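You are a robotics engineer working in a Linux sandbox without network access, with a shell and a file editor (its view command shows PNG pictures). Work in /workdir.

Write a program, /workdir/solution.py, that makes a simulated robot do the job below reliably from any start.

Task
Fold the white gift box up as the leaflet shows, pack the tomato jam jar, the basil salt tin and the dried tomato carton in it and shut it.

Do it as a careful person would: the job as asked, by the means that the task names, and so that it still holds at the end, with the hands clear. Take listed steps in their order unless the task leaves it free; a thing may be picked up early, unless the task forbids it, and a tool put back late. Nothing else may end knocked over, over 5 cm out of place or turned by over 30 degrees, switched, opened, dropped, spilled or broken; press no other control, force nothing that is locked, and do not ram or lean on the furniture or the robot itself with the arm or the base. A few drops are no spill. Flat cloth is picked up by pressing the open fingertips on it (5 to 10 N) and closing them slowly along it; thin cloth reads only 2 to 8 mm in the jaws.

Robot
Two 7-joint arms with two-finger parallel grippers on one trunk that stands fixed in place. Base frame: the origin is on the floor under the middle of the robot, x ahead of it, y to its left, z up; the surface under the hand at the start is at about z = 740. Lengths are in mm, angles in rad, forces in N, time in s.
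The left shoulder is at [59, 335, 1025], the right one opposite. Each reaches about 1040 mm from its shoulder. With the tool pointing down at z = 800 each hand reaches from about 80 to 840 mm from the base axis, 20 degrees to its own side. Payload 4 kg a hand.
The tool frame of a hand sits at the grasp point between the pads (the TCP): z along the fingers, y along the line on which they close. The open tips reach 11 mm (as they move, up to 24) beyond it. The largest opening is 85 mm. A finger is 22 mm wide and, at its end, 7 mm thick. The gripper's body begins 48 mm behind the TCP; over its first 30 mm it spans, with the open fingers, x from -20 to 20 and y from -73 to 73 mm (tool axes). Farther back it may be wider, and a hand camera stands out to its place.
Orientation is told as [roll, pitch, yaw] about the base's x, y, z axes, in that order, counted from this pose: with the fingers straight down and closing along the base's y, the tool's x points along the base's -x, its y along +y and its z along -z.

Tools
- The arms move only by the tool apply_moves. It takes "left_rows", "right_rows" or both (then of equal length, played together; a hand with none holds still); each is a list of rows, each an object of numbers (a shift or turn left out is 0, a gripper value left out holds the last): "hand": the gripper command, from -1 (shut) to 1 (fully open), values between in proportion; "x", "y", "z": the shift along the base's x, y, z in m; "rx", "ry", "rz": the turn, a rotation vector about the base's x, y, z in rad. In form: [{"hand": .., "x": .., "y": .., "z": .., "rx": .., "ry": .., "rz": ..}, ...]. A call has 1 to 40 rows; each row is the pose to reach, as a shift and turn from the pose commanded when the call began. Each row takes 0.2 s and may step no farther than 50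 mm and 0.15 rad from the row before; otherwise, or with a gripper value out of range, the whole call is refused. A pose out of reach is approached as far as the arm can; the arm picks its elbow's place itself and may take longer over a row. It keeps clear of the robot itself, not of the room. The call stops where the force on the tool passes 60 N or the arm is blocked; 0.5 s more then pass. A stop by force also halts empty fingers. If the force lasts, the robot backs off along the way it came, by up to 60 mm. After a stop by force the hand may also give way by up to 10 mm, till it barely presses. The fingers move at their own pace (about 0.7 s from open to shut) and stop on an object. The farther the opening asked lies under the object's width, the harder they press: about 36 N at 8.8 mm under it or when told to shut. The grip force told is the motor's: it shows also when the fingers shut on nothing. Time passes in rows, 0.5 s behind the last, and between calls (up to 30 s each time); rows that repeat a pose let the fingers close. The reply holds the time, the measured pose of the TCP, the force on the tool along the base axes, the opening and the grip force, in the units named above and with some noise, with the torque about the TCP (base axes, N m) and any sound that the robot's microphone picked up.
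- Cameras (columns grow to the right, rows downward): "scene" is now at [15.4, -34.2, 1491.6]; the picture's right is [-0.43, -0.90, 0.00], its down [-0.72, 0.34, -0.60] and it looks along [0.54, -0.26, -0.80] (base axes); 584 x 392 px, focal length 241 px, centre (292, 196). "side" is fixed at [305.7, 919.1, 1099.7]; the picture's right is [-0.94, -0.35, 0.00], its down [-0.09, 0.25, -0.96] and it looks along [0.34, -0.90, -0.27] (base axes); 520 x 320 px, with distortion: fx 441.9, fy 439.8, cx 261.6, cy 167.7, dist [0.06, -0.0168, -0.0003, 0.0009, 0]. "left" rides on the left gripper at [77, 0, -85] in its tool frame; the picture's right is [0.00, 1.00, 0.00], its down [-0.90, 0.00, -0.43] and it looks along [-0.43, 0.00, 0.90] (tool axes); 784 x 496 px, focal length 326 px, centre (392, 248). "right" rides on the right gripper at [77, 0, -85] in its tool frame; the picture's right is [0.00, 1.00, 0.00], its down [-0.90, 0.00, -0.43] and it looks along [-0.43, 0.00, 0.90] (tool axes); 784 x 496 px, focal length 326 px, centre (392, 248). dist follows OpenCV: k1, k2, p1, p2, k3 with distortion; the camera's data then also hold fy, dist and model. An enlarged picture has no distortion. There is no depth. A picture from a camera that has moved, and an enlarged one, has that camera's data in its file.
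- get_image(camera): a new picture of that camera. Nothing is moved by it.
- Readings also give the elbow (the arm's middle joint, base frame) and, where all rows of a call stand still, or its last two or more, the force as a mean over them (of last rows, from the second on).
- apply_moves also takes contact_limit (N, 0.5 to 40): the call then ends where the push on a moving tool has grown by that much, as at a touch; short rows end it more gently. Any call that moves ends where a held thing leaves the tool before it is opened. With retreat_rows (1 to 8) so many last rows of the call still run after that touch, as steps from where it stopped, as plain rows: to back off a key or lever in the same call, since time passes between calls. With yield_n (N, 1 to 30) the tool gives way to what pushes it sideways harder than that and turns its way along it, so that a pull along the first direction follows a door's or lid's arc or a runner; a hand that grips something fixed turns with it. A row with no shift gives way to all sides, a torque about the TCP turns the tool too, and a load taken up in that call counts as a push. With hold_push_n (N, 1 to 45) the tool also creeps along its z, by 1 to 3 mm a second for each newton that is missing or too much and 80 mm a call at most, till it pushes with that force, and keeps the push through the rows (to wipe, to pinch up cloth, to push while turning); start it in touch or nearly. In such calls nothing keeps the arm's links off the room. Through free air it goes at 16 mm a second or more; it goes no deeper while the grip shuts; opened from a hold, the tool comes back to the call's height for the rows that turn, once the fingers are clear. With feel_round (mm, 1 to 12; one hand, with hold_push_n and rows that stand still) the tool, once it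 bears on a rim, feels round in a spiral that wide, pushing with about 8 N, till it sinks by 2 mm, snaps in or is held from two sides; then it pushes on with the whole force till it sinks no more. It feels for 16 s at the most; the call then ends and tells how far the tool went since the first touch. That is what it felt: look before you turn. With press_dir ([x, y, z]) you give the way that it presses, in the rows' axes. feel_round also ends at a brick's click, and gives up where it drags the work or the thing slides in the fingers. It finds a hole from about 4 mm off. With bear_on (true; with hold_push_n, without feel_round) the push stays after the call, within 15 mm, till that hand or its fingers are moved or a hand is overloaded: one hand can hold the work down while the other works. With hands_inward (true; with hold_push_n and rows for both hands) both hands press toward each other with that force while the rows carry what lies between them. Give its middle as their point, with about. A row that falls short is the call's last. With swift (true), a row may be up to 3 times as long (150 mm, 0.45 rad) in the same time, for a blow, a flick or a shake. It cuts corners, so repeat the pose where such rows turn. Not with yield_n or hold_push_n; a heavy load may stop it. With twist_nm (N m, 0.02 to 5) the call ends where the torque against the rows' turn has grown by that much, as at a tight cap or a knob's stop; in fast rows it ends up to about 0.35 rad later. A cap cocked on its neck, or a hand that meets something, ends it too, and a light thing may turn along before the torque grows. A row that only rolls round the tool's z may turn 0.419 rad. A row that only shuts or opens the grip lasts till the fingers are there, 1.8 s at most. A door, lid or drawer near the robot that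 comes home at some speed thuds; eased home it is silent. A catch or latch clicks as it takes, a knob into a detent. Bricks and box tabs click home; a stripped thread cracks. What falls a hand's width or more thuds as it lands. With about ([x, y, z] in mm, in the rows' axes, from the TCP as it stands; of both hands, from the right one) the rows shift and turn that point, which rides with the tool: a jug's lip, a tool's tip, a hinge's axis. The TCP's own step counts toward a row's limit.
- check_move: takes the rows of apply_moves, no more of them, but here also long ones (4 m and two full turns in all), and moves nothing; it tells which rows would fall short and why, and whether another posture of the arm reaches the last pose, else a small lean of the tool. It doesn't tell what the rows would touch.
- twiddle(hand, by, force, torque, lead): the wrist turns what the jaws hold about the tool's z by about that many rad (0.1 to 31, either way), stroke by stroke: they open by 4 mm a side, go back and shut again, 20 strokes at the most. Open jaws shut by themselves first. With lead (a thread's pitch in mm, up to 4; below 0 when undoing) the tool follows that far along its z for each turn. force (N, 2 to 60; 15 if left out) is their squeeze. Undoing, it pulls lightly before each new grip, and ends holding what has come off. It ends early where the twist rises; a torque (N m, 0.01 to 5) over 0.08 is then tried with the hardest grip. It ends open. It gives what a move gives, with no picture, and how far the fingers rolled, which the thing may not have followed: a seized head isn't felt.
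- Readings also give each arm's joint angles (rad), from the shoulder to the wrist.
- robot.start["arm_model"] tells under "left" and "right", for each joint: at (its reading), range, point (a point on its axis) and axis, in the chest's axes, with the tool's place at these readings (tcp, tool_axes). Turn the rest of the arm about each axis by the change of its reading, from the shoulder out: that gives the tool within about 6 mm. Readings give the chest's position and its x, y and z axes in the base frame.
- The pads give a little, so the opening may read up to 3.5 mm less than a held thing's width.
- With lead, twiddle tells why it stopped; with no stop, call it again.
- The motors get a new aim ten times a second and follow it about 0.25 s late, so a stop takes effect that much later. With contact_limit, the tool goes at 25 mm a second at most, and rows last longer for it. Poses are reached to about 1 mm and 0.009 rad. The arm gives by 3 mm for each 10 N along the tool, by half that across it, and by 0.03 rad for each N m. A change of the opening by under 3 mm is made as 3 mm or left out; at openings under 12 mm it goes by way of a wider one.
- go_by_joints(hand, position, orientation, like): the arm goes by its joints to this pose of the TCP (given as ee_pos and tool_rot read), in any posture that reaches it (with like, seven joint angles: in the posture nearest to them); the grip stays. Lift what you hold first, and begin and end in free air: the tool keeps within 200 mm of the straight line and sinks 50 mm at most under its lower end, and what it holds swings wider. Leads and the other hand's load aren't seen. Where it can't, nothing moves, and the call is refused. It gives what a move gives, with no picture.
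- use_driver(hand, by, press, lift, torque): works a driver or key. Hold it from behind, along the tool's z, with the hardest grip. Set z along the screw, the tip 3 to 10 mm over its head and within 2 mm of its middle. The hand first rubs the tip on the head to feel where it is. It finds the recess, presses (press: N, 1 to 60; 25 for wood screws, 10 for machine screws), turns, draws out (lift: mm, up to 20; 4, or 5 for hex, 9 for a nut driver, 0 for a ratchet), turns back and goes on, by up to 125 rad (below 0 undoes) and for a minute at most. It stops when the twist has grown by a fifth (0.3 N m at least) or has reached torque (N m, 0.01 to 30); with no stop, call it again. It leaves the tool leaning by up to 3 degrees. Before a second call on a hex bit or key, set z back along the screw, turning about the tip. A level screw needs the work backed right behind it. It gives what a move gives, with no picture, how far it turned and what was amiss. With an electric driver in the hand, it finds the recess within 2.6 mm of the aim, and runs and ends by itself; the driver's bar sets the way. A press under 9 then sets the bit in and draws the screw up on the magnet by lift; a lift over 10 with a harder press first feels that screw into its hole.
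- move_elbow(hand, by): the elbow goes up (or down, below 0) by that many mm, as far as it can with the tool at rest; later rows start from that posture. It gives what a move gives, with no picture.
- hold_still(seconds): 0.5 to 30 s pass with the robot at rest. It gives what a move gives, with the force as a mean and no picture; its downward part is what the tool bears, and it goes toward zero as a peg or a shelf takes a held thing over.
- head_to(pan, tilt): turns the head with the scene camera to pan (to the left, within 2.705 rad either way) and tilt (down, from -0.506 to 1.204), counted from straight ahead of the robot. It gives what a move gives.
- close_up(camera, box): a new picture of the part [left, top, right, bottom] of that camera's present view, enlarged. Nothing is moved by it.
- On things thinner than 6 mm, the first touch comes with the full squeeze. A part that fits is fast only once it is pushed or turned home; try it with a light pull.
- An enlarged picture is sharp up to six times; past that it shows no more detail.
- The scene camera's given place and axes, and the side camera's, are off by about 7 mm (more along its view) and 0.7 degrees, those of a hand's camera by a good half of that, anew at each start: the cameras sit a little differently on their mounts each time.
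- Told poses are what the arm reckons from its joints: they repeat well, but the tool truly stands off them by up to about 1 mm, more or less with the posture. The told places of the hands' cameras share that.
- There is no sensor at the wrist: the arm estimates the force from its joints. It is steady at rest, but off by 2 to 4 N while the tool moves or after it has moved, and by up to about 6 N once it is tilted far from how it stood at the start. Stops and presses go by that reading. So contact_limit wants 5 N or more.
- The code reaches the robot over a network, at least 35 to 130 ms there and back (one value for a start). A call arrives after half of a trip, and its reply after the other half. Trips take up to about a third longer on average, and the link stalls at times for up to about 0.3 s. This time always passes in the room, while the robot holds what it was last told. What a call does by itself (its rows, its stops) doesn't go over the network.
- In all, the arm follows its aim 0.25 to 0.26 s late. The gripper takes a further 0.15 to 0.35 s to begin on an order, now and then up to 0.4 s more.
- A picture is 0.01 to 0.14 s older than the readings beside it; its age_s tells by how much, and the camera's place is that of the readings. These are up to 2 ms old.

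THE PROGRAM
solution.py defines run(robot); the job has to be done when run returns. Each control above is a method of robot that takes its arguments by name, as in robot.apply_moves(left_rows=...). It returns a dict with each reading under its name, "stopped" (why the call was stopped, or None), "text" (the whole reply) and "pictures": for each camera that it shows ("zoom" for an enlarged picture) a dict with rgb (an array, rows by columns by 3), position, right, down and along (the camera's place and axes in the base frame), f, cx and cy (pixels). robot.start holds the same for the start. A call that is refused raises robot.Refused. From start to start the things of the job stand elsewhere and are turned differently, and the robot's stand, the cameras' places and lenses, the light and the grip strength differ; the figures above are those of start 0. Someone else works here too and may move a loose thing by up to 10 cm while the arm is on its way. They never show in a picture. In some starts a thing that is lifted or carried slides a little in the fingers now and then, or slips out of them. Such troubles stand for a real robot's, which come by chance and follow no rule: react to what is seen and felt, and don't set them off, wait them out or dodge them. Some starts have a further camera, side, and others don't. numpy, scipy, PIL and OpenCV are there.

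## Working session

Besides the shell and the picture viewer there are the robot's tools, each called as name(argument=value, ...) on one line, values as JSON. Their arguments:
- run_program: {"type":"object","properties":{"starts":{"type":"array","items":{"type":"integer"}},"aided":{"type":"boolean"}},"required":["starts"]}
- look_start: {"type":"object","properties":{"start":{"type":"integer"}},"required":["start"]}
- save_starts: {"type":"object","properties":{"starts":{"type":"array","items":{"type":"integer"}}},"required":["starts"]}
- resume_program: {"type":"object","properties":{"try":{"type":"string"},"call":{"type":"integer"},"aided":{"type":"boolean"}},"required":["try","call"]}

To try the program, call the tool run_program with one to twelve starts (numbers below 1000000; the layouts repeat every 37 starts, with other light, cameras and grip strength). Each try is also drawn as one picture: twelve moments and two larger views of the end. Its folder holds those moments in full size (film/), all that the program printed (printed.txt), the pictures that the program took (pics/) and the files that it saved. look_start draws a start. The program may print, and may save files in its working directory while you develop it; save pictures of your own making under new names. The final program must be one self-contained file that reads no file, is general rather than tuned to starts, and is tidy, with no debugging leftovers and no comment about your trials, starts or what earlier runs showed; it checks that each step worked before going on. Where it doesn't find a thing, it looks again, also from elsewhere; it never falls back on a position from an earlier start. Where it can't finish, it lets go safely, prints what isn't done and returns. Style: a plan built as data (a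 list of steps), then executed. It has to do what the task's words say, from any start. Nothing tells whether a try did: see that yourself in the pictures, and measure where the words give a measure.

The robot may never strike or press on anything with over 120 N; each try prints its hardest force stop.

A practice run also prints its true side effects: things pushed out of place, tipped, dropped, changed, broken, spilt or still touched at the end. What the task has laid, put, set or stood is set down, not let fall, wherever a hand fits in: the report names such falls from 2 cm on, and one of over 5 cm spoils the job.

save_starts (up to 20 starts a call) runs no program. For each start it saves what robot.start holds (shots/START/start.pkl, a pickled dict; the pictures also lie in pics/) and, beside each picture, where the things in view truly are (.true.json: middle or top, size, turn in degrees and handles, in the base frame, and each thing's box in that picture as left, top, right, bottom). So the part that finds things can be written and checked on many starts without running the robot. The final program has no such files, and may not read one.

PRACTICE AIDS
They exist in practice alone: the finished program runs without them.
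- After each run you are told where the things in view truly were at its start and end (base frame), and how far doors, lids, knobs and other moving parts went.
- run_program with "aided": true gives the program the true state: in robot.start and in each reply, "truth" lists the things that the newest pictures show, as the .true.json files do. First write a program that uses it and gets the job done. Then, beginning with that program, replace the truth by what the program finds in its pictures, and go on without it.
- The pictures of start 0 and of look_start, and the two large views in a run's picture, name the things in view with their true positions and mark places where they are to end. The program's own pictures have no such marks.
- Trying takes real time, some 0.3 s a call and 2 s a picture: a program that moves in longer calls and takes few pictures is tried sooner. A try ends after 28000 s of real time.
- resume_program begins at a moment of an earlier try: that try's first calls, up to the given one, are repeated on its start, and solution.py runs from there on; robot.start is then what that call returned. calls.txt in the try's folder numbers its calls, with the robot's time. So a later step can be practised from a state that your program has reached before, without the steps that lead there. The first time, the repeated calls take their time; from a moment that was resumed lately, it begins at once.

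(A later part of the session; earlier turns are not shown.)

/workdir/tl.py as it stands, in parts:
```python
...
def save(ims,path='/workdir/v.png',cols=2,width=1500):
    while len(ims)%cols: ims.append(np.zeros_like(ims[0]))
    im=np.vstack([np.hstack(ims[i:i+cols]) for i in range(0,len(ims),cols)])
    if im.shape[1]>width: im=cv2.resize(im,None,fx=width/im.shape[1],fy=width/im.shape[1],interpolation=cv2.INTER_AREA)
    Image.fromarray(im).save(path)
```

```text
truly, parts that move: white gift box left front ear turns from 90 (shut) to 0 (open) degrees: -0 at the start, -70.8 to 166.1 on the way, 89.6 at the end; white gift box left side turns from 90 (shut) to 0 (open) degrees: 0 at the start, 0 to 159.8 on the way, 89.9 at the end; white gift box front wall turns from 90 (shut) to 0 (open) degrees: -0 at the start, -0 to 90.6 on the way, 89.5 at the end; white gift box wall top turns from 90 (shut) to 0 (open) degrees: -0 at the start, -0 to 84.9 on the way, 80.6 at the end; white gift box inner wall turns from 90 (shut) to 0 (open) degrees: 0 at the start, 0 to 122.1 on the way, 98.4 at the end; white gift box left back ear turns from 90 (shut) to 0 (open) degrees: 0 at the start, -70.8 to 172 on the way, 89.4 at the end; white gift box back wall turns from 90 (shut) to 0 (open) degrees: -0 at the start, -1.3 to 90.5 on the way, 87.4 at the end; white gift box right front ear turns from 90 (shut) to 0 (open) degrees: -0 at the start, -75.6 to 168.2 on the way, 89.6 at the end
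pack the tomato jam jar: the tomato jam jar isn't between the fingers
The box is folded, packed and shut.

start 6012: the program ran to its end; ended at 786 s after 422 calls; force stops 0; side effects: none; picture: runs/079_start6012/film.png
truly, at the start (base frame, mm): white gift box middle [581.0, 55.0, 741.0], turned -2.0 degrees; tomato jam jar middle [760.0, -284.0, 759.0], turned -63.0 degrees; white gift box inside top [581.0, 56.0, 743.0], turned -2.0 degrees; basil salt tin middle [473.0, -240.0, 753.0], turned -10.0 degrees; dried tomato carton middle [798.0, -113.0, 753.0], turned -173.0 degrees; white gift box left back ear middle [475.0, 164.0, 741.0], turned to 0.0 degrees (shut 90.0, open 0.0); white gift box back wall middle [586.0, 160.0, 741.0], turned to -0.0 degrees (shut 90.0, open 0.0); white gift box left side middle [470.0, 59.0, 741.0], turned to 0.0 degrees (shut 90.0, open 0.0); white gift box left lid wing middle [490.0, 268.0, 741.0], turned to 0.0 degrees (shut 90.0, open 0.0); white gift box lid middle [590.0, 261.0, 741.0], turned to 0.0 degrees (shut 90.0, open 0.0); white gift box right back ear middle [696.0, 155.0, 741.0], turned to 0.0 degrees (shut 90.0, open 0.0); white gift box right side middle [692.0, 50.0, 741.0], turned to 0.0 degrees (shut 90.0, open 0.0); white gift box left front ear middle [466.0, -48.0, 741.0], turned to -0.0 degrees (shut 90.0, open 0.0); white gift box right lid wing middle [690.0, 259.0, 741.0], turned to 0.0 degrees (shut 90.0, open 0.0); white gift box front wall middle [576.0, -51.0, 741.0], turned to -0.0 degrees (shut 90.0, open 0.0); white gift box lid flap middle [594.0, 356.0, 741.0], turned to 0.0 degrees (shut 90.0, open 0.0)
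truly, at the end (base frame, mm): white gift box middle [549.0, 170.0, 741.0], turned 90.0 degrees; tomato jam jar middle [567.0, 208.0, 762.0], turned 43.0 degrees; white gift box inside top [548.0, 170.0, 743.0], turned 90.0 degrees; basil salt tin middle [566.0, 137.0, 756.0], turned 69.0 degrees; dried tomato carton middle [503.0, 174.0, 756.0], turned -90.0 degrees; white gift box right lid wing middle [546.0, 252.0, 770.0], turned to 92.1 degrees (shut 90.0, open 0.0); white gift box left lid wing middle [546.0, 89.0, 770.0], turned to 92.4 degrees (shut 90.0, open 0.0); white gift box right side middle [550.0, 257.0, 766.0], turned to 89.2 degrees (shut 90.0, open 0.0); white gift box left side middle [549.0, 84.0, 766.0], turned to 89.8 degrees (shut 90.0, open 0.0); white gift box lid middle [543.0, 170.0, 789.0], turned to 92.3 degrees (shut 90.0, open 0.0); white gift box right back ear middle [471.0, 231.0, 766.0], turned to 89.4 degrees (shut 90.0, open 0.0); white gift box left back ear middle [471.0, 111.0, 766.0], turned to 90.1 degrees (shut 90.0, open 0.0); white gift box right front ear middle [628.0, 228.0, 766.0], turned to 89.6 degrees (shut 90.0, open 0.0); white gift box left front ear middle [628.0, 113.0, 766.0], turned to 89.6 degrees (shut 90.0, open 0.0); white gift box wall top middle [628.0, 170.0, 790.0], turned to 79.3 degrees (shut 90.0, open 0.0); white gift box lid flap middle [620.0, 170.0, 769.0], turned to 87.5 degrees (shut 90.0, open 0.0)
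truly, parts that move: white gift box left back ear turns from 90 (shut) to 0 (open) degrees: 0 at the start, -71 to 172 on the way, 90.1 at the end; white gift box back wall turns from 90 (shut) to 0 (open) degrees: -0 at the start, -1.3 to 90.5 on the way, 88.1 at the end; white gift box left side turns from 90 (shut) to 0 (open) degrees: 0 at the start, 0 to 159.8 on the way, 89.8 at the end; white gift box left lid wing turns from 90 (shut) to 0 (open) degrees: 0 at the start, 0 to 172 on the way, 92.4 at the end; white gift box lid turns from 90 (shut) to 0 (open) degrees: 0 at the start, -1.1 to 92.3 on the way, 92.3 at the end; white gift box right back ear turns from 90 (shut) to 0 (open) degrees: 0 at the start, -75.7 to 172 on the way, 89.4 at the end; white gift box right side turns from 90 (shut) to 0 (open) degrees: 0 at the start, 0 to 160.7 on the way, 89.2 at the end; white gift box left front ear turns from 90 (shut) to 0 (open) degrees: -0 at the start, -71 to 168.1 on the way, 89.6 at the end
The box is folded, packed and shut.

start 6013: the program ran to its end; ended at 748 s after 388 calls; force stops 0; side effects: none; picture: runs/079_start6013/film.png
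truly, at the start (base frame, mm): white gift box middle [543.0, 70.0, 741.0], turned 82.0 degrees; tomato jam jar middle [776.0, -75.0, 759.0], turned 177.0 degrees; white gift box inside top [542.0, 70.0, 743.0], turned 82.0 degrees; basil salt tin middle [490.0, -127.0, 753.0], turned -69.0 degrees; dried tomato carton middle [597.0, -149.0, 753.0], turned 21.0 degrees; white gift box right side middle [559.0, 179.0, 741.0], turned to 0.0 degrees (shut 90.0, open 0.0); white gift box right back ear middle [454.0, 194.0, 741.0], turned to 0.0 degrees (shut 90.0, open 0.0); white gift box back wall middle [439.0, 84.0, 741.0], turned to -0.0 degrees (shut 90.0, open 0.0); white gift box left side middle [528.0, -40.0, 741.0], turned to 0.0 degrees (shut 90.0, open 0.0); white gift box right front ear middle [665.0, 165.0, 741.0], turned to -0.0 degrees (shut 90.0, open 0.0); white gift box right lid wing middle [350.0, 198.0, 741.0], turned to 0.0 degrees (shut 90.0, open 0.0); white gift box left back ear middle [424.0, -25.0, 741.0], turned to 0.0 degrees (shut 90.0, open 0.0); white gift box left front ear middle [635.0, -54.0, 741.0], turned to -0.0 degrees (shut 90.0, open 0.0); white gift box front wall middle [648.0, 55.0, 741.0], turned to -0.0 degrees (shut 90.0, open 0.0); white gift box lid middle [339.0, 98.0, 741.0], turned to 0.0 degrees (shut 90.0, open 0.0); white gift box wall top middle [675.0, 52.0, 741.0], turned to -0.0 degrees (shut 90.0, open 0.0)
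truly, at the end (base frame, mm): white gift box middle [549.0, 169.0, 741.0], turned 90.0 degrees; tomato jam jar middle [567.0, 206.0, 762.0], turned -133.0 degrees; white gift box inside top [548.0, 169.0, 743.0], turned 90.0 degrees; basil salt tin middle [567.0, 134.0, 756.0], turned -24.0 degrees; dried tomato carton middle [504.0, 169.0, 756.0], turned 90.0 degrees; white gift box left lid wing middle [545.0, 88.0, 770.0], turned to 92.8 degrees (shut 90.0, open 0.0); white gift box right lid wing middle [545.0, 250.0, 770.0], turned to 92.5 degrees (shut 90.0, open 0.0); white gift box left side middle [549.0, 83.0, 766.0], turned to 89.9 degrees (shut 90.0, open 0.0); white gift box right side middle [549.0, 256.0, 766.0], turned to 89.3 degrees (shut 90.0, open 0.0); white gift box lid middle [542.0, 169.0, 789.0], turned to 93.2 degrees (shut 90.0, open 0.0); white gift box left back ear middle [471.0, 110.0, 765.0], turned to 89.8 degrees (shut 90.0, open 0.0); white gift box right back ear middle [471.0, 229.0, 766.0], turned to 89.9 degrees (shut 90.0, open 0.0); white gift box left front ear middle [628.0, 112.0, 766.0], turned to 89.6 degrees (shut 90.0, open 0.0); white gift box right front ear middle [628.0, 227.0, 766.0], turned to 89.6 degrees (shut 90.0, open 0.0); white gift box wall top middle [628.0, 169.0, 790.0], turned to 80.6 degrees (shut 90.0, open 0.0); white gift box lid flap middle [620.0, 169.0, 768.0], turned to 86.5 degrees (shut 90.0, open 0.0)
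truly, parts that move: white gift box right side turns from 90 (shut) to 0 (open) degrees: 0 at the start, 0 to 160.7 on the way, 89.3 at the end; white gift box right back ear turns from 90 (shut) to 0 (open) degrees: 0 at the start, -75.9 to 172 on the way, 89.9 at the end; white gift box back wall turns from 90 (shut) to 0 (open) degrees: -0 at the start, -1.2 to 90.5 on the way, 87.5 at the end; white gift box left side turns from 90 (shut) to 0 (open) degrees: 0 at the start, 0 to 158.4 on the way, 89.9 at the end; white gift box right front ear turns from 90 (shut) to 0 (open) degrees: -0 at the start, -75.9 to 166.1 on the way, 89.6 at the end; white gift box right lid wing turns from 90 (shut) to 0 (open) degrees: 0 at the start, 0 to 172 on the way, 92.5 at the end; white gift box left back ear turns from 90 (shut) to 0 (open) degrees: 0 at the start, -66.2 to 172 on the way, 89.8 at the end; white gift box left front ear turns from 90 (shut) to 0 (open) degrees: -0 at the start, -66.2 to 166.5 on the way, 89.6 at the end
The box is folded, packed and shut.

start 6014: the program ran to its end; ended at 765 s after 389 calls; force stops 0; side effects: none; picture: runs/079_start6014/film.png
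truly, at the start (base frame, mm): white gift box middle [660.0, 128.0, 741.0], turned 62.0 degrees; tomato jam jar middle [530.0, -51.0, 759.0], turned -7.0 degrees; white gift box inside top [659.0, 129.0, 743.0], turned 62.0 degrees; basil salt tin middle [632.0, -79.0, 753.0], turned -153.0 degrees; dried tomato carton middle [690.0, -184.0, 753.0], turned 37.0 degrees; white gift box lid middle [477.0, 223.0, 741.0], turned to 0.0 degrees (shut 90.0, open 0.0); white gift box right lid wing middle [521.0, 314.0, 741.0], turned to 0.0 degrees (shut 90.0, open 0.0); white gift box lid flap middle [392.0, 268.0, 741.0], turned to 0.0 degrees (shut 90.0, open 0.0); white gift box back wall middle [566.0, 177.0, 741.0], turned to -0.0 degrees (shut 90.0, open 0.0); white gift box left lid wing middle [428.0, 136.0, 741.0], turned to 0.0 degrees (shut 90.0, open 0.0); white gift box right back ear middle [618.0, 274.0, 741.0], turned to 0.0 degrees (shut 90.0, open 0.0); white gift box left back ear middle [516.0, 79.0, 741.0], turned to 0.0 degrees (shut 90.0, open 0.0); white gift box right side middle [711.0, 226.0, 741.0], turned to 0.0 degrees (shut 90.0, open 0.0); white gift box left side middle [609.0, 30.0, 741.0], turned to 0.0 degrees (shut 90.0, open 0.0); white gift box left front ear middle [704.0, -20.0, 741.0], turned to -0.0 degrees (shut 90.0, open 0.0); white gift box front wall middle [754.0, 79.0, 741.0], turned to -0.0 degrees (shut 90.0, open 0.0)
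truly, at the end (base frame, mm): white gift box middle [550.0, 167.0, 741.0], turned 90.0 degrees; tomato jam jar middle [566.0, 208.0, 762.0], turned 32.0 degrees; white gift box inside top [548.0, 167.0, 743.0], turned 90.0 degrees; basil salt tin middle [567.0, 135.0, 756.0], turned -107.0 degrees; dried tomato carton middle [504.0, 171.0, 756.0], turned 90.0 degrees; white gift box right lid wing middle [547.0, 249.0, 771.0], turned to 92.6 degrees (shut 90.0, open 0.0); white gift box left lid wing middle [546.0, 86.0, 771.0], turned to 92.2 degrees (shut 90.0, open 0.0); white gift box right side middle [550.0, 254.0, 766.0], turned to 89.1 degrees (shut 90.0, open 0.0); white gift box left side middle [550.0, 81.0, 766.0], turned to 89.3 degrees (shut 90.0, open 0.0); white gift box lid middle [543.0, 167.0, 790.0], turned to 91.8 degrees (shut 90.0, open 0.0); white gift box right back ear middle [471.0, 227.0, 766.0], turned to 89.4 degrees (shut 90.0, open 0.0); white gift box left back ear middle [472.0, 108.0, 766.0], turned to 90.1 degrees (shut 90.0, open 0.0); white gift box right front ear middle [628.0, 225.0, 766.0], turned to 89.6 degrees (shut 90.0, open 0.0); white gift box left front ear middle [628.0, 110.0, 766.0], turned to 89.6 degrees (shut 90.0, open 0.0); white gift box wall top middle [628.0, 167.0, 790.0], turned to 80.0 degrees (shut 90.0, open 0.0); white gift box lid flap middle [620.0, 167.0, 770.0], turned to 88.0 degrees (shut 90.0, open 0.0)
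truly, parts that move: white gift box lid turns from 90 (shut) to 0 (open) degrees: 0 at the start, -1.3 to 91.8 on the way, 91.8 at the end; white gift box right lid wing turns from 90 (shut) to 0 (open) degrees: 0 at the start, 0 to 172 on the way, 92.6 at the end; white gift box lid flap turns from 90 (shut) to 0 (open) degrees: 0 at the start, 0 to 105.6 on the way, 88 at the end; white gift box back wall turns from 90 (shut) to 0 (open) degrees: -0 at the start, -1.3 to 90.5 on the way, 88.1 at the end; white gift box left lid wing turns from 90 (shut) to 0 (open) degrees: 0 at the start, 0 to 172 on the way, 92.2 at the end; white gift box right back ear turns from 90 (shut) to 0 (open) degrees: 0 at the start, -75.6 to 172 on the way, 89.4 at the end; white gift box left back ear turns from 90 (shut) to 0 (open) degrees: 0 at the start, -69.8 to 171.8 on the way, 90.1 at the end; white gift box right side turns from 90 (shut) to 0 (open) degrees: 0 at the start, 0 to 160.7 on the way, 89.1 at the end
The box is folded, packed and shut.

start 6015: the program ran to its end; ended at 761 s after 403 calls; force stops 0; side effects: none; picture: runs/079_start6015/film.png
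truly, at the start (base frame, mm): white gift box middle [580.0, 83.0, 741.0], turned 98.0 degrees; tomato jam jar middle [849.0, -31.0, 759.0], turned 105.0 degrees; white gift box inside top [578.0, 82.0, 743.0], turned 98.0 degrees; basil salt tin middle [788.0, -170.0, 753.0], turned -85.0 degrees; dried tomato carton middle [616.0, -236.0, 753.0], turned 145.0 degrees; white gift box right back ear middle [460.0, 177.0, 741.0], turned to 0.0 degrees (shut 90.0, open 0.0); white gift box right side middle [564.0, 192.0, 741.0], turned to 0.0 degrees (shut 90.0, open 0.0); white gift box back wall middle [476.0, 67.0, 741.0], turned to -0.0 degrees (shut 90.0, open 0.0); white gift box right lid wing middle [358.0, 152.0, 741.0], turned to 0.0 degrees (shut 90.0, open 0.0); white gift box right front ear middle [670.0, 208.0, 741.0], turned to -0.0 degrees (shut 90.0, open 0.0); white gift box lid middle [376.0, 53.0, 741.0], turned to -0.0 degrees (shut 90.0, open 0.0); white gift box front wall middle [685.0, 98.0, 741.0], turned to -0.0 degrees (shut 90.0, open 0.0); white gift box wall top middle [712.0, 102.0, 741.0], turned to -0.0 degrees (shut 90.0, open 0.0); white gift box left back ear middle [492.0, -42.0, 741.0], turned to 0.0 degrees (shut 90.0, open 0.0); white gift box left side middle [596.0, -27.0, 741.0], turned to 0.0 degrees (shut 90.0, open 0.0); white gift box inner wall middle [739.0, 106.0, 741.0], turned to 0.0 degrees (shut 90.0, open 0.0)
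truly, at the end (base frame, mm): white gift box middle [549.0, 171.0, 741.0], turned 90.0 degrees; tomato jam jar middle [564.0, 209.0, 762.0], turned 155.0 degrees; white gift box inside top [547.0, 171.0, 743.0], turned 90.0 degrees; basil salt tin middle [564.0, 136.0, 756.0], turned -27.0 degrees; dried tomato carton middle [501.0, 171.0, 756.0], turned -89.0 degrees; white gift box right lid wing middle [544.0, 252.0, 770.0], turned to 92.3 degrees (shut 90.0, open 0.0); white gift box left lid wing middle [545.0, 89.0, 770.0], turned to 92.3 degrees (shut 90.0, open 0.0); white gift box right side middle [549.0, 257.0, 766.0], turned to 89.3 degrees (shut 90.0, open 0.0); white gift box left side middle [549.0, 84.0, 766.0], turned to 89.8 degrees (shut 90.0, open 0.0); white gift box lid middle [542.0, 171.0, 789.0], turned to 93.1 degrees (shut 90.0, open 0.0); white gift box left back ear middle [471.0, 111.0, 766.0], turned to 89.8 degrees (shut 90.0, open 0.0); white gift box right back ear middle [470.0, 230.0, 766.0], turned to 89.9 degrees (shut 90.0, open 0.0); white gift box right front ear middle [627.0, 229.0, 766.0], turned to 89.6 degrees (shut 90.0, open 0.0); white gift box wall top middle [628.0, 171.0, 790.0], turned to 83.7 degrees (shut 90.0, open 0.0); white gift box left front ear middle [628.0, 114.0, 766.0], turned to 89.6 degrees (shut 90.0, open 0.0); white gift box lid flap middle [619.0, 171.0, 768.0], turned to 86.6 degrees (shut 90.0, open 0.0)
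truly, parts that move: white gift box right back ear turns from 90 (shut) to 0 (open) degrees: 0 at the start, -76.1 to 171.7 on the way, 89.9 at the end; white gift box right side turns from 90 (shut) to 0 (open) degrees: 0 at the start, 0 to 160.8 on the way, 89.3 at the end; white gift box back wall turns from 90 (shut) to 0 (open) degrees: -0 at the start, -2.3 to 90.5 on the way, 87.5 at the end; white gift box right lid wing turns from 90 (shut) to 0 (open) degrees: 0 at the start, 0 to 172 on the way, 92.3 at the end; white gift box right front ear turns from 90 (shut) to 0 (open) degrees: -0 at the start, -76.1 to 164.8 on the way, 89.6 at the end; white gift box lid turns from 90 (shut) to 0 (open) degrees: -0 at the start, -1.2 to 93.1 on the way, 93.1 at the end; white gift box front wall turns from 90 (shut) to 0 (open) degrees: -0 at the start, -0.1 to 90.7 on the way, 89.4 at the end; white gift box wall top turns from 90 (shut) to 0 (open) degrees: -0 at the start, -0 to 88.1 on the way, 83.7 at the end
The box is folded, packed and shut.

start 6016: the program ran to its end; ended at 730 s after 390 calls; force stops 0; side effects: none; picture: runs/079_start6016/film.png
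truly, at the start (base frame, mm): white gift box middle [514.0, 148.0, 741.0], turned 70.0 degrees; tomato jam jar middle [493.0, -69.0, 759.0], turned 128.0 degrees; white gift box inside top [513.0, 149.0, 743.0], turned 70.0 degrees; basil salt tin middle [588.0, -240.0, 753.0], turned -107.0 degrees; dried tomato carton middle [739.0, -123.0, 753.0], turned -153.0 degrees; white gift box right side middle [551.0, 252.0, 741.0], turned to 0.0 degrees (shut 90.0, open 0.0); white gift box back wall middle [415.0, 184.0, 741.0], turned to -0.0 degrees (shut 90.0, open 0.0); white gift box right back ear middle [452.0, 288.0, 741.0], turned to 0.0 degrees (shut 90.0, open 0.0); white gift box front wall middle [614.0, 113.0, 741.0], turned to -0.0 degrees (shut 90.0, open 0.0); white gift box right front ear middle [653.0, 216.0, 741.0], turned to -0.0 degrees (shut 90.0, open 0.0); white gift box left side middle [477.0, 44.0, 741.0], turned to 0.0 degrees (shut 90.0, open 0.0); white gift box wall top middle [640.0, 103.0, 741.0], turned to -0.0 degrees (shut 90.0, open 0.0); white gift box left back ear middle [378.0, 80.0, 741.0], turned to 0.0 degrees (shut 90.0, open 0.0); white gift box inner wall middle [665.0, 94.0, 741.0], turned to 0.0 degrees (shut 90.0, open 0.0); white gift box left front ear middle [578.0, 8.0, 741.0], turned to -0.0 degrees (shut 90.0, open 0.0); white gift box lid middle [320.0, 218.0, 741.0], turned to 0.0 degrees (shut 90.0, open 0.0)
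truly, at the end (base frame, mm): white gift box middle [549.0, 169.0, 741.0], turned 90.0 degrees; tomato jam jar middle [565.0, 205.0, 762.0], turned 168.0 degrees; white gift box inside top [547.0, 169.0, 743.0], turned 90.0 degrees; basil salt tin middle [566.0, 132.0, 756.0], turned -25.0 degrees; dried tomato carton middle [502.0, 168.0, 756.0], turned -90.0 degrees; white gift box left lid wing middle [545.0, 87.0, 770.0], turned to 92.4 degrees (shut 90.0, open 0.0); white gift box right lid wing middle [544.0, 250.0, 770.0], turned to 92.4 degrees (shut 90.0, open 0.0); white gift box left side middle [549.0, 82.0, 766.0], turned to 89.8 degrees (shut 90.0, open 0.0); white gift box right side middle [548.0, 255.0, 766.0], turned to 89.3 degrees (shut 90.0, open 0.0); white gift box lid middle [542.0, 169.0, 788.0], turned to 93.6 degrees (shut 90.0, open 0.0); white gift box left back ear middle [471.0, 109.0, 766.0], turned to 89.5 degrees (shut 90.0, open 0.0); white gift box right back ear middle [470.0, 228.0, 766.0], turned to 89.6 degrees (shut 90.0, open 0.0); white gift box right front ear middle [627.0, 227.0, 766.0], turned to 89.6 degrees (shut 90.0, open 0.0); white gift box left front ear middle [628.0, 112.0, 766.0], turned to 89.6 degrees (shut 90.0, open 0.0); white gift box wall top middle [627.0, 169.0, 790.0], turned to 82.0 degrees (shut 90.0, open 0.0); white gift box lid flap middle [619.0, 169.0, 767.0], turned to 86.1 degrees (shut 90.0, open 0.0)
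truly, parts that move: white gift box right side turns from 90 (shut) to 0 (open) degrees: 0 at the start, 0 to 160.7 on the way, 89.3 at the end; white gift box back wall turns from 90 (shut) to 0 (open) degrees: -0 at the start, -0.2 to 90.5 on the way, 87.5 at the end; white gift box right back ear turns from 90 (shut) to 0 (open) degrees: 0 at the start, -76 to 172 on the way, 89.6 at the end; white gift box front wall turns from 90 (shut) to 0 (open) degrees: -0 at the start, -0 to 90.5 on the way, 89.5 at the end; white gift box right front ear turns from 90 (shut) to 0 (open) degrees: -0 at the start, -76 to 167 on the way, 89.6 at the end; white gift box left side turns from 90 (shut) to 0 (open) degrees: 0 at the start, 0 to 160 on the way, 89.8 at the end; white gift box wall top turns from 90 (shut) to 0 (open) degrees: -0 at the start, -0 to 84.7 on the way, 82 at the end; white gift box left back ear turns from 90 (shut) to 0 (open) degrees: 0 at the start, -72.4 to 172 on the way, 89.5 at the end
The box is folded, packed and shut.

start 6017: the program ran to its end; ended at 779 s after 410 calls; force stops 0; side effects: none; picture: runs/079_start6017/film.png
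truly, at the start (base frame, mm): white gift box middle [606.0, 115.0, 741.0], turned -26.0 degrees; tomato jam jar middle [629.0, -242.0, 759.0], turned -57.0 degrees; white gift box inside top [606.0, 116.0, 743.0], turned -26.0 degrees; basil salt tin middle [740.0, -208.0, 753.0], turned 136.0 degrees; dried tomato carton middle [629.0, -138.0, 753.0], turned -15.0 degrees; white gift box inner wall middle [534.0, -29.0, 741.0], turned to 0.0 degrees (shut 90.0, open 0.0); white gift box wall top middle [546.0, -5.0, 741.0], turned to -0.0 degrees (shut 90.0, open 0.0); white gift box left front ear middle [459.0, 68.0, 741.0], turned to -0.0 degrees (shut 90.0, open 0.0); white gift box left side middle [506.0, 164.0, 741.0], turned to 0.0 degrees (shut 90.0, open 0.0); white gift box front wall middle [559.0, 20.0, 741.0], turned to -0.0 degrees (shut 90.0, open 0.0); white gift box right front ear middle [657.0, -31.0, 741.0], turned to -0.0 degrees (shut 90.0, open 0.0); white gift box left back ear middle [553.0, 258.0, 741.0], turned to 0.0 degrees (shut 90.0, open 0.0); white gift box back wall middle [652.0, 210.0, 741.0], turned to -0.0 degrees (shut 90.0, open 0.0); white gift box right side middle [705.0, 66.0, 741.0], turned to 0.0 degrees (shut 90.0, open 0.0); white gift box left lid wing middle [608.0, 347.0, 741.0], turned to 0.0 degrees (shut 90.0, open 0.0)
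truly, at the end (base frame, mm): white gift box middle [549.0, 167.0, 741.0], turned 90.0 degrees; tomato jam jar middle [568.0, 209.0, 762.0], turned 24.0 degrees; white gift box inside top [548.0, 167.0, 743.0], turned 90.0 degrees; basil salt tin middle [568.0, 137.0, 756.0], turned -165.0 degrees; dried tomato carton middle [504.0, 171.0, 756.0], turned 89.0 degrees; white gift box right lid wing middle [546.0, 249.0, 771.0], turned to 92.1 degrees (shut 90.0, open 0.0); white gift box left lid wing middle [545.0, 86.0, 771.0], turned to 92.1 degrees (shut 90.0, open 0.0); white gift box right side middle [550.0, 254.0, 766.0], turned to 89.2 degrees (shut 90.0, open 0.0); white gift box left side middle [549.0, 81.0, 766.0], turned to 89.3 degrees (shut 90.0, open 0.0); white gift box lid middle [542.0, 167.0, 789.0], turned to 92.6 degrees (shut 90.0, open 0.0); white gift box right back ear middle [472.0, 227.0, 766.0], turned to 90.2 degrees (shut 90.0, open 0.0); white gift box right front ear middle [628.0, 225.0, 766.0], turned to 89.6 degrees (shut 90.0, open 0.0); white gift box left front ear middle [628.0, 110.0, 766.0], turned to 89.6 degrees (shut 90.0, open 0.0); white gift box left back ear middle [471.0, 108.0, 766.0], turned to 89.7 degrees (shut 90.0, open 0.0); white gift box wall top middle [628.0, 167.0, 790.0], turned to 81.3 degrees (shut 90.0, open 0.0); white gift box lid flap middle [620.0, 167.0, 770.0], turned to 87.0 degrees (shut 90.0, open 0.0)
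truly, parts that move: white gift box inner wall turns from 90 (shut) to 0 (open) degrees: 0 at the start, 0 to 117.6 on the way, 97.8 at the end; white gift box wall top turns from 90 (shut) to 0 (open) degrees: -0 at the start, -0 to 84.3 on the way, 81.3 at the end; white gift box left front ear turns from 90 (shut) to 0 (open) degrees: -0 at the start, -59 to 164 on the way, 89.6 at the end; white gift box left side turns from 90 (shut) to 0 (open) degrees: 0 at the start, 0 to 156.2 on the way, 89.3 at the end; white gift box front wall turns from 90 (shut) to 0 (open) degrees: -0 at the start, -0 to 90.5 on the way, 89.5 at the end; white gift box right front ear turns from 90 (shut) to 0 (open) degrees: -0 at the start, -77.1 to 167.2 on the way, 89.6 at the end; white gift box left back ear turns from 90 (shut) to 0 (open) degrees: 0 at the start, -58.9 to 172 on the way, 89.7 at the end; white gift box back wall turns from 90 (shut) to 0 (open) degrees: -0 at the start, -1.2 to 90.5 on the way, 87.4 at the end
The box is folded, packed and shut.

start 6018: the program ran to its end; ended at 874 s after 481 calls; force stops 1, the hardest at 65 N; side effects: none; picture: runs/079_start6018/film.png
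truly, at the start (base frame, mm): white gift box middle [555.0, 107.0, 741.0], turned 134.0 degrees; tomato jam jar middle [429.0, -239.0, 759.0], turned 97.0 degrees; white gift box inside top [554.0, 106.0, 743.0], turned 134.0 degrees; basil salt tin middle [826.0, -232.0, 753.0], turned -23.0 degrees; dried tomato carton middle [718.0, -126.0, 753.0], turned 85.0 degrees; white gift box right side middle [479.0, 187.0, 741.0], turned to 0.0 degrees (shut 90.0, open 0.0); white gift box front wall middle [632.0, 180.0, 741.0], turned to -0.0 degrees (shut 90.0, open 0.0); white gift box right front ear middle [557.0, 261.0, 741.0], turned to -0.0 degrees (shut 90.0, open 0.0); white gift box right back ear middle [403.0, 114.0, 741.0], turned to 0.0 degrees (shut 90.0, open 0.0); white gift box back wall middle [479.0, 34.0, 741.0], turned to -0.0 degrees (shut 90.0, open 0.0); white gift box wall top middle [652.0, 199.0, 741.0], turned to -0.0 degrees (shut 90.0, open 0.0); white gift box inner wall middle [671.0, 218.0, 741.0], turned to 0.0 degrees (shut 90.0, open 0.0); white gift box left side middle [632.0, 27.0, 741.0], turned to 0.0 degrees (shut 90.0, open 0.0); white gift box left front ear middle [709.0, 102.0, 741.0], turned to -0.0 degrees (shut 90.0, open 0.0); white gift box left back ear middle [556.0, -45.0, 741.0], turned to 0.0 degrees (shut 90.0, open 0.0); white gift box left lid wing middle [474.0, -110.0, 741.0], turned to 0.0 degrees (shut 90.0, open 0.0)
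truly, at the end (base frame, mm): white gift box middle [550.0, 169.0, 741.0], turned 90.0 degrees; tomato jam jar middle [568.0, 207.0, 762.0], turned 172.0 degrees; white gift box inside top [548.0, 169.0, 743.0], turned 90.0 degrees; basil salt tin middle [567.0, 134.0, 756.0], turned 76.0 degrees; dried tomato carton middle [504.0, 172.0, 756.0], turned 89.0 degrees; white gift box right lid wing middle [546.0, 249.0, 770.0], turned to 97.9 degrees (shut 90.0, open 0.0); white gift box left lid wing middle [546.0, 89.0, 770.0], turned to 93.2 degrees (shut 90.0, open 0.0); white gift box right side middle [550.0, 256.0, 766.0], turned to 89.3 degrees (shut 90.0, open 0.0); white gift box left side middle [550.0, 83.0, 766.0], turned to 89.6 degrees (shut 90.0, open 0.0); white gift box lid middle [543.0, 169.0, 789.0], turned to 93.2 degrees (shut 90.0, open 0.0); white gift box right back ear middle [472.0, 229.0, 766.0], turned to 90.2 degrees (shut 90.0, open 0.0); white gift box left back ear middle [472.0, 110.0, 766.0], turned to 90.3 degrees (shut 90.0, open 0.0); white gift box right front ear middle [628.0, 227.0, 766.0], turned to 89.6 degrees (shut 90.0, open 0.0); white gift box left front ear middle [628.0, 112.0, 766.0], turned to 89.6 degrees (shut 90.0, open 0.0); white gift box wall top middle [628.0, 169.0, 790.0], turned to 85.5 degrees (shut 90.0, open 0.0); white gift box lid flap middle [620.0, 169.0, 768.0], turned to 86.5 degrees (shut 90.0, open 0.0)
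truly, parts that move: white gift box right side turns from 90 (shut) to 0 (open) degrees: 0 at the start, 0 to 160.8 on the way, 89.3 at the end; white gift box front wall turns from 90 (shut) to 0 (open) degrees: -0 at the start, -0 to 90.6 on the way, 89.4 at the end; white gift box right front ear turns from 90 (shut) to 0 (open) degrees: -0 at the start, -76.2 to 168 on the way, 89.6 at the end; white gift box right back ear turns from 90 (shut) to 0 (open) degrees: 0 at the start, -76.2 to 172 on the way, 90.2 at the end; white gift box back wall turns from 90 (shut) to 0 (open) degrees: -0 at the start, -2.3 to 90.5 on the way, 87.5 at the end; white gift box wall top turns from 90 (shut) to 0 (open) degrees: -0 at the start, -0 to 89.6 on the way, 85.5 at the end; white gift box inner wall turns from 90 (shut) to 0 (open) degrees: 0 at the start, 0 to 128.2 on the way, 93.6 at the end; white gift box left side turns from 90 (shut) to 0 (open) degrees: 0 at the start, 0 to 156.5 on the way, 89.6 at the end
crease the left wing: stopped in row 17 (right hand): the force on the tool passed its limit at 65 N (the readings are from after the stop) (hand on the other arm); the commanded pose is now the measured one
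pack the basil salt tin: stopped in row 4 (right hand): the held thing left the tool; the commanded pose is now the measured one
pack the basil salt tin: stopped in row 4 (right hand): the held thing left the tool; the commanded pose is now the measured one
pack the basil salt tin: stopped in row 4 (right hand): the held thing left the tool; the commanded pose is now the measured one
The box is folded, packed and shut.

start 6019: the program ran to its end; ended at 840 s after 447 calls; force stops 0; side effects: none; picture: runs/079_start6019/film.png
truly, at the start (base frame, mm): white gift box middle [531.0, -4.0, 741.0], turned 126.0 degrees; tomato jam jar middle [759.0, -112.0, 759.0], turned 126.0 degrees; white gift box inside top [530.0, -5.0, 743.0], turned 126.0 degrees; basil salt tin middle [942.0, -69.0, 753.0], turned -76.0 degrees; dried tomato carton middle [847.0, -115.0, 753.0], turned 128.0 degrees; white gift box right front ear middle [554.0, 149.0, 741.0], turned to -0.0 degrees (shut 90.0, open 0.0); white gift box right side middle [467.0, 86.0, 741.0], turned to 0.0 degrees (shut 90.0, open 0.0); white gift box front wall middle [617.0, 58.0, 741.0], turned to -0.0 degrees (shut 90.0, open 0.0); white gift box wall top middle [639.0, 74.0, 741.0], turned to -0.0 degrees (shut 90.0, open 0.0); white gift box inner wall middle [661.0, 90.0, 741.0], turned to 0.0 degrees (shut 90.0, open 0.0); white gift box left lid wing middle [419.0, -207.0, 741.0], turned to 0.0 degrees (shut 90.0, open 0.0); white gift box left back ear middle [510.0, -155.0, 741.0], turned to 0.0 degrees (shut 90.0, open 0.0); white gift box right back ear middle [381.0, 25.0, 741.0], turned to 0.0 degrees (shut 90.0, open 0.0); white gift box back wall middle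 [445.0, -65.0, 741.0], turned to -0.0 degrees (shut 90.0, open 0.0); white gift box left front ear middle [683.0, -31.0, 741.0], turned to -0.0 degrees (shut 90.0, open 0.0); white gift box left side middle [596.0, -93.0, 741.0], turned to 0.0 degrees (shut 90.0, open 0.0)
truly, at the end (base frame, mm): white gift box middle [549.0, 168.0, 741.0], turned 90.0 degrees; tomato jam jar middle [564.0, 204.0, 762.0], turned 178.0 degrees; white gift box inside top [547.0, 168.0, 743.0], turned 90.0 degrees; basil salt tin middle [564.0, 132.0, 756.0], turned -37.0 degrees; dried tomato carton middle [502.0, 169.0, 756.0], turned -90.0 degrees; white gift box left lid wing middle [544.0, 86.0, 770.0], turned to 92.7 degrees (shut 90.0, open 0.0); white gift box right lid wing middle [545.0, 249.0, 770.0], turned to 92.7 degrees (shut 90.0, open 0.0); white gift box left side middle [548.0, 81.0, 766.0], turned to 90.0 degrees (shut 90.0, open 0.0); white gift box right side middle [549.0, 254.0, 766.0], turned to 89.3 degrees (shut 90.0, open 0.0); white gift box lid middle [542.0, 168.0, 788.0], turned to 93.6 degrees (shut 90.0, open 0.0); white gift box left back ear middle [470.0, 109.0, 765.0], turned to 89.5 degrees (shut 90.0, open 0.0); white gift box right back ear middle [471.0, 228.0, 766.0], turned to 89.6 degrees (shut 90.0, open 0.0); white gift box left front ear middle [627.0, 110.0, 766.0], turned to 89.6 degrees (shut 90.0, open 0.0); white gift box wall top middle [627.0, 167.0, 790.0], turned to 80.6 degrees (shut 90.0, open 0.0); white gift box right front ear middle [628.0, 225.0, 766.0], turned to 89.6 degrees (shut 90.0, open 0.0); white gift box lid flap middle [619.0, 167.0, 767.0], turned to 86.1 degrees (shut 90.0, open 0.0)
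truly, parts that move: white gift box right front ear turns from 90 (shut) to 0 (open) degrees: -0 at the start, -76.4 to 169.7 on the way, 89.6 at the end; white gift box right side turns from 90 (shut) to 0 (open) degrees: 0 at the start, 0 to 160.8 on the way, 89.3 at the end; white gift box front wall turns from 90 (shut) to 0 (open) degrees: -0 at the start, -0 to 90.6 on the way, 89.5 at the end; white gift box wall top turns from 90 (shut) to 0 (open) degrees: -0 at the start, -0 to 84.6 on the way, 80.6 at the end; white gift box inner wall turns from 90 (shut) to 0 (open) degrees: 0 at the start, 0 to 121.3 on the way, 98.4 at the end; white gift box left lid wing turns from 90 (shut) to 0 (open) degrees: 0 at the start, 0 to 172 on the way, 92.7 at the end; white gift box left back ear turns from 90 (shut) to 0 (open) degrees: 0 at the start, -70.6 to 172 on the way, 89.5 at the end; white gift box right back ear turns from 90 (shut) to 0 (open) degrees: 0 at the start, -76.3 to 172 on the way, 89.6 at the end
The box is folded, packed and shut.

start 6020: the program ran to its end; ended at 755 s after 386 calls; force stops 0; side effects: none; picture: runs/079_start6020/film.png
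truly, at the start (base frame, mm): white gift box middle [598.0, 114.0, 741.0], turned 51.0 degrees; tomato jam jar middle [423.0, -32.0, 759.0], turned -132.0 degrees; white gift box inside top [596.0, 115.0, 743.0], turned 51.0 degrees; basil salt tin middle [833.0, -208.0, 753.0], turned 10.0 degrees; dried tomato carton middle [782.0, -107.0, 753.0], turned 11.0 degrees; white gift box back wall middle [516.0, 181.0, 741.0], turned to -0.0 degrees (shut 90.0, open 0.0); white gift box lid middle [438.0, 245.0, 741.0], turned to 0.0 degrees (shut 90.0, open 0.0); white gift box right back ear middle [586.0, 266.0, 741.0], turned to 0.0 degrees (shut 90.0, open 0.0); white gift box right lid wing middle [500.0, 325.0, 741.0], turned to 0.0 degrees (shut 90.0, open 0.0); white gift box left back ear middle [446.0, 96.0, 741.0], turned to 0.0 degrees (shut 90.0, open 0.0); white gift box left lid wing middle [372.0, 169.0, 741.0], turned to 0.0 degrees (shut 90.0, open 0.0); white gift box right side middle [668.0, 200.0, 741.0], turned to 0.0 degrees (shut 90.0, open 0.0); white gift box lid flap middle [364.0, 306.0, 741.0], turned to 0.0 degrees (shut 90.0, open 0.0); white gift box left side middle [527.0, 29.0, 741.0], turned to 0.0 degrees (shut 90.0, open 0.0); white gift box front wall middle [679.0, 47.0, 741.0], turned to -0.0 degrees (shut 90.0, open 0.0); white gift box right front ear middle [751.0, 131.0, 741.0], turned to -0.0 degrees (shut 90.0, open 0.0)
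truly, at the end (base frame, mm): white gift box middle [548.0, 175.0, 741.0], turned 90.0 degrees; tomato jam jar middle [564.0, 211.0, 762.0], turned -116.0 degrees; white gift box inside top [547.0, 175.0, 743.0], turned 90.0 degrees; basil salt tin middle [564.0, 139.0, 756.0], turned 89.0 degrees; dried tomato carton middle [501.0, 175.0, 756.0], turned 90.0 degrees; white gift box left lid wing middle [544.0, 93.0, 770.0], turned to 92.7 degrees (shut 90.0, open 0.0); white gift box right lid wing middle [544.0, 256.0, 770.0], turned to 92.4 degrees (shut 90.0, open 0.0); white gift box left side middle [549.0, 88.0, 766.0], turned to 90.3 degrees (shut 90.0, open 0.0); white gift box right side middle [548.0, 261.0, 766.0], turned to 89.3 degrees (shut 90.0, open 0.0); white gift box lid middle [541.0, 175.0, 788.0], turned to 93.4 degrees (shut 90.0, open 0.0); white gift box left back ear middle [471.0, 115.0, 765.0], turned to 90.3 degrees (shut 90.0, open 0.0); white gift box right back ear middle [470.0, 234.0, 766.0], turned to 90.3 degrees (shut 90.0, open 0.0); white gift box right front ear middle [626.0, 233.0, 766.0], turned to 89.6 degrees (shut 90.0, open 0.0); white gift box wall top middle [627.0, 175.0, 790.0], turned to 81.1 degrees (shut 90.0, open 0.0); white gift box left front ear middle [627.0, 118.0, 765.0], turned to 89.6 degrees (shut 90.0, open 0.0); white gift box lid flap middle [619.0, 175.0, 767.0], turned to 86.3 degrees (shut 90.0, open 0.0)
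truly, parts that move: white gift box back wall turns from 90 (shut) to 0 (open) degrees: -0 at the start, -0.9 to 90.5 on the way, 87.5 at the end; white gift box lid turns from 90 (shut) to 0 (open) degrees: 0 at the start, -1.1 to 93.4 on the way, 93.4 at the end; white gift box right back ear turns from 90 (shut) to 0 (open) degrees: 0 at the start, -75.8 to 172 on the way, 90.3 at the end; white gift box right lid wing turns from 90 (shut) to 0 (open) degrees: 0 at the start, 0 to 172 on the way, 92.4 at the end; white gift box left back ear turns from 90 (shut) to 0 (open) degrees: 0 at the start, -70.5 to 172 on the way, 90.3 at the end; white gift box left lid wing turns from 90 (shut) to 0 (open) degrees: 0 at the start, 0 to 172 on the way, 92.7 at the end; white gift box right side turns from 90 (shut) to 0 (open) degrees: 0 at the start, 0 to 160.7 on the way, 89.3 at the end; white gift box lid flap turns from 90 (shut) to 0 (open) degrees: 0 at the start, 0 to 106.9 on the way, 86.3 at the end
The box is folded, packed and shut.
```

```bash
cd /workdir; cp solution.py dev/solution_079.py; rm -rf dev/src_079; cp -r src dev/src_079
grep -n get_image runs/079_start6018/calls.txt | awk '{printf "%s(%s) ",substr($1,index($1,":")+1),$2}'; echo; grep -v -E "apply_moves$|get_image$" runs/079_start6018/calls.txt | cut -c1-150 | head -20; ls runs/079_start6018/pics/*.png | sed 's/.*\///;s/.png//' | tr '\n' ' '; ls runs/079_start6018/film
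```

```text
1(0.1) 2(0.2) 3(0.3) 7(19.5) 12(30.7) 13(30.9) 19(46.9) 20(47.0) 26(57.2) 27(57.3) 29(61.8) 30(61.9) 32(68.0) 33(68.2) 35(76.7) 36(76.8) 61(110.1) 62(110.3) 87(148.0) 88(148.1) 94(170.5) 95(170.6) 101(189.7) 102(189.9) 113(226.9) 114(227.0) 137(285.5) 138(285.6) 144(301.5) 145(301.6) 151(319.1) 152(319.2) 166(347.0) 167(347.1) 182(398.6) 183(398.7) 209(438.9) 210(439.1) 236(477.4) 237(477.5) 266(529.4) 267(529.5) 277(546.7) 278(546.8) 285(557.1) 305(587.1) 307(594.9) 308(595.0) 315(605.2) 332(629.4) 333(629.5) 340(639.7) 357(663.9) 358(664.0) 365(674.2) 381(702.1) 382(702.2) 390(713.6) 393(716.0) 406(739.0) 408(746.1) 409(746.3) 419(760.6) 448(801.2) 450(808.8) 451(808.9) 480(874.2) 481(874.3) 
4 9.5 s go_by_joints
5 18.2 s go_by_joints
6 19.4 s head_to
289 564.4 s hold_still
290 565.5 s hold_still
291 566.6 s hold_still
296 573.4 s move_elbow
319 612.4 s hold_still
320 613.5 s hold_still
321 614.5 s hold_still
344 647.0 s hold_still
345 648.1 s hold_still
346 649.2 s hold_still
369 681.3 s hold_still
370 682.4 s hold_still
371 683.5 s hold_still
397 723.6 s hold_still
398 724.6 s hold_still
399 725.8 s hold_still
417 759.1 s move_elbow
000_left 000_right 000_scene 000_side 001_left 002_right 003_scene 009_scene 015_left 016_right 024_left 025_right 033_left 034_right 037_left 038_right 041_left 042_right 045_left 046_right 076_left 077_right 107_left 108_right 116_left 117_right 125_left 126_right 140_left 141_right 168_left 169_right 176_left 177_right 184_left 185_right 200_left 201_right 219_left 220_right 247_left 248_right 276_left 277_right 308_left 309_right 319_left 320_right 328_right 349_right 351_left 352_right 359_right 377_left 378_right 385_right 403_left 404_right 411_right 428_left 429_right 437_right 440_right 454_right 456_left 457_right 468_right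 498_right 500_left 501_right 531_left 532_right 00_0s.png
01_35s.png
02_62s.png
03_98s.png
04_148s.png
05_214s.png
06_269s.png
07_377s.png
08_527s.png
09_684s.png
10_759s.png
11_874s.png
```

```bash
cd /workdir; for r in 6018 6016; do echo $r; awk '$1>=150 && $1<=238 {if(p) printf "%s:%.1f%s ",$1,$2-p,($4=="get_image"?"i":""); p=$2}' runs/079_start$r/calls.txt; echo; done; python3 - <<'E'
import glob,cv2,numpy as np,os
from PIL import Image
D='/workdir/runs/079_start6018/pics/'
ims=[]
for n in ('219_left','220_right','247_left','248_right','359_right','385_right','411_right','437_right'):
    im=np.array(Image.open(D+n+'.png').convert('RGB'))[:380].copy(); cv2.putText(im,n,(5,22),0,0.8,(255,0,0),2); ims.append(cv2.resize(im,None,fx=.75,fy=.75,interpolation=cv2.INTER_AREA))
Image.fromarray(np.vstack([np.hstack(ims[i:i+2]) for i in range(0,8,2)])).save('/workdir/v.png')
E
```

```text
6018
151:0.0i 152:0.1i 153:5.7 154:1.5 155:1.0 156:1.6 157:1.5 158:2.2 159:1.7 160:3.4 161:2.3 162:2.2 163:1.2 164:2.2 165:1.2 166:0.1i 167:0.1i 168:9.7 169:2.0 170:1.3 171:1.2 172:3.4 173:3.8 174:3.2 175:5.0 176:5.0 177:2.4 178:1.2 179:2.6 180:8.6 181:2.0 182:0.1i 183:0.1i 184:8.3 185:1.8 186:1.4 187:1.8 188:1.8 189:1.8 190:1.0 191:1.0 192:0.8 193:0.7 194:0.8 195:0.8 196:0.8 197:0.8 198:0.8 199:0.8 200:1.0 201:0.8 202:0.8 203:0.8 204:4.5 205:1.0 206:1.0 207:2.0 208:3.1 209:0.0i 210:0.2i 211:4.6 212:1.7 213:1.4 214:1.4 215:1.8 216:1.8 217:1.0 218:0.8 219:1.0 220:0.8 221:0.8 222:0.8 223:0.8 224:0.8 225:0.8 226:0.8 227:0.8 228:0.8 229:0.7 230:0.8 231:0.8 232:4.0 233:3.0 234:3.2 235:3.0 236:0.1i 237:0.1i 238:10.3 
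6016
151:3.3 152:2.6 153:1.7 154:1.2 155:2.7 156:0.1i 157:0.1i 158:9.7 159:2.7 160:1.4 161:1.1 162:3.4 163:3.7 164:3.2 165:4.9 166:5.0 167:2.2 168:1.1 169:2.6 170:8.5 171:2.0 172:0.0i 173:0.1i 174:8.0 175:2.4 176:1.4 177:1.5 178:1.8 179:1.7 180:1.0 181:0.7 182:1.0 183:0.7 184:0.8 185:0.8 186:0.7 187:0.8 188:0.7 189:0.8 190:0.7 191:0.8 192:0.7 193:0.8 194:0.7 195:4.0 196:2.9 197:3.4 198:3.1 199:0.1i 200:0.0i 201:4.5 202:2.4 203:1.3 204:1.4 205:1.8 206:1.8 207:1.1 208:0.8 209:0.9 210:0.8 211:0.7 212:0.8 213:0.7 214:0.8 215:0.7 216:0.8 217:0.7 218:0.8 219:0.7 220:0.8 221:0.8 222:3.9 223:3.0 224:3.1 225:3.0 226:0.0i 227:0.1i 228:10.1 229:1.9 230:1.8 231:1.3 232:1.4 233:1.5 234:1.8 235:1.1 236:0.9 237:1.0 238:0.7 
```

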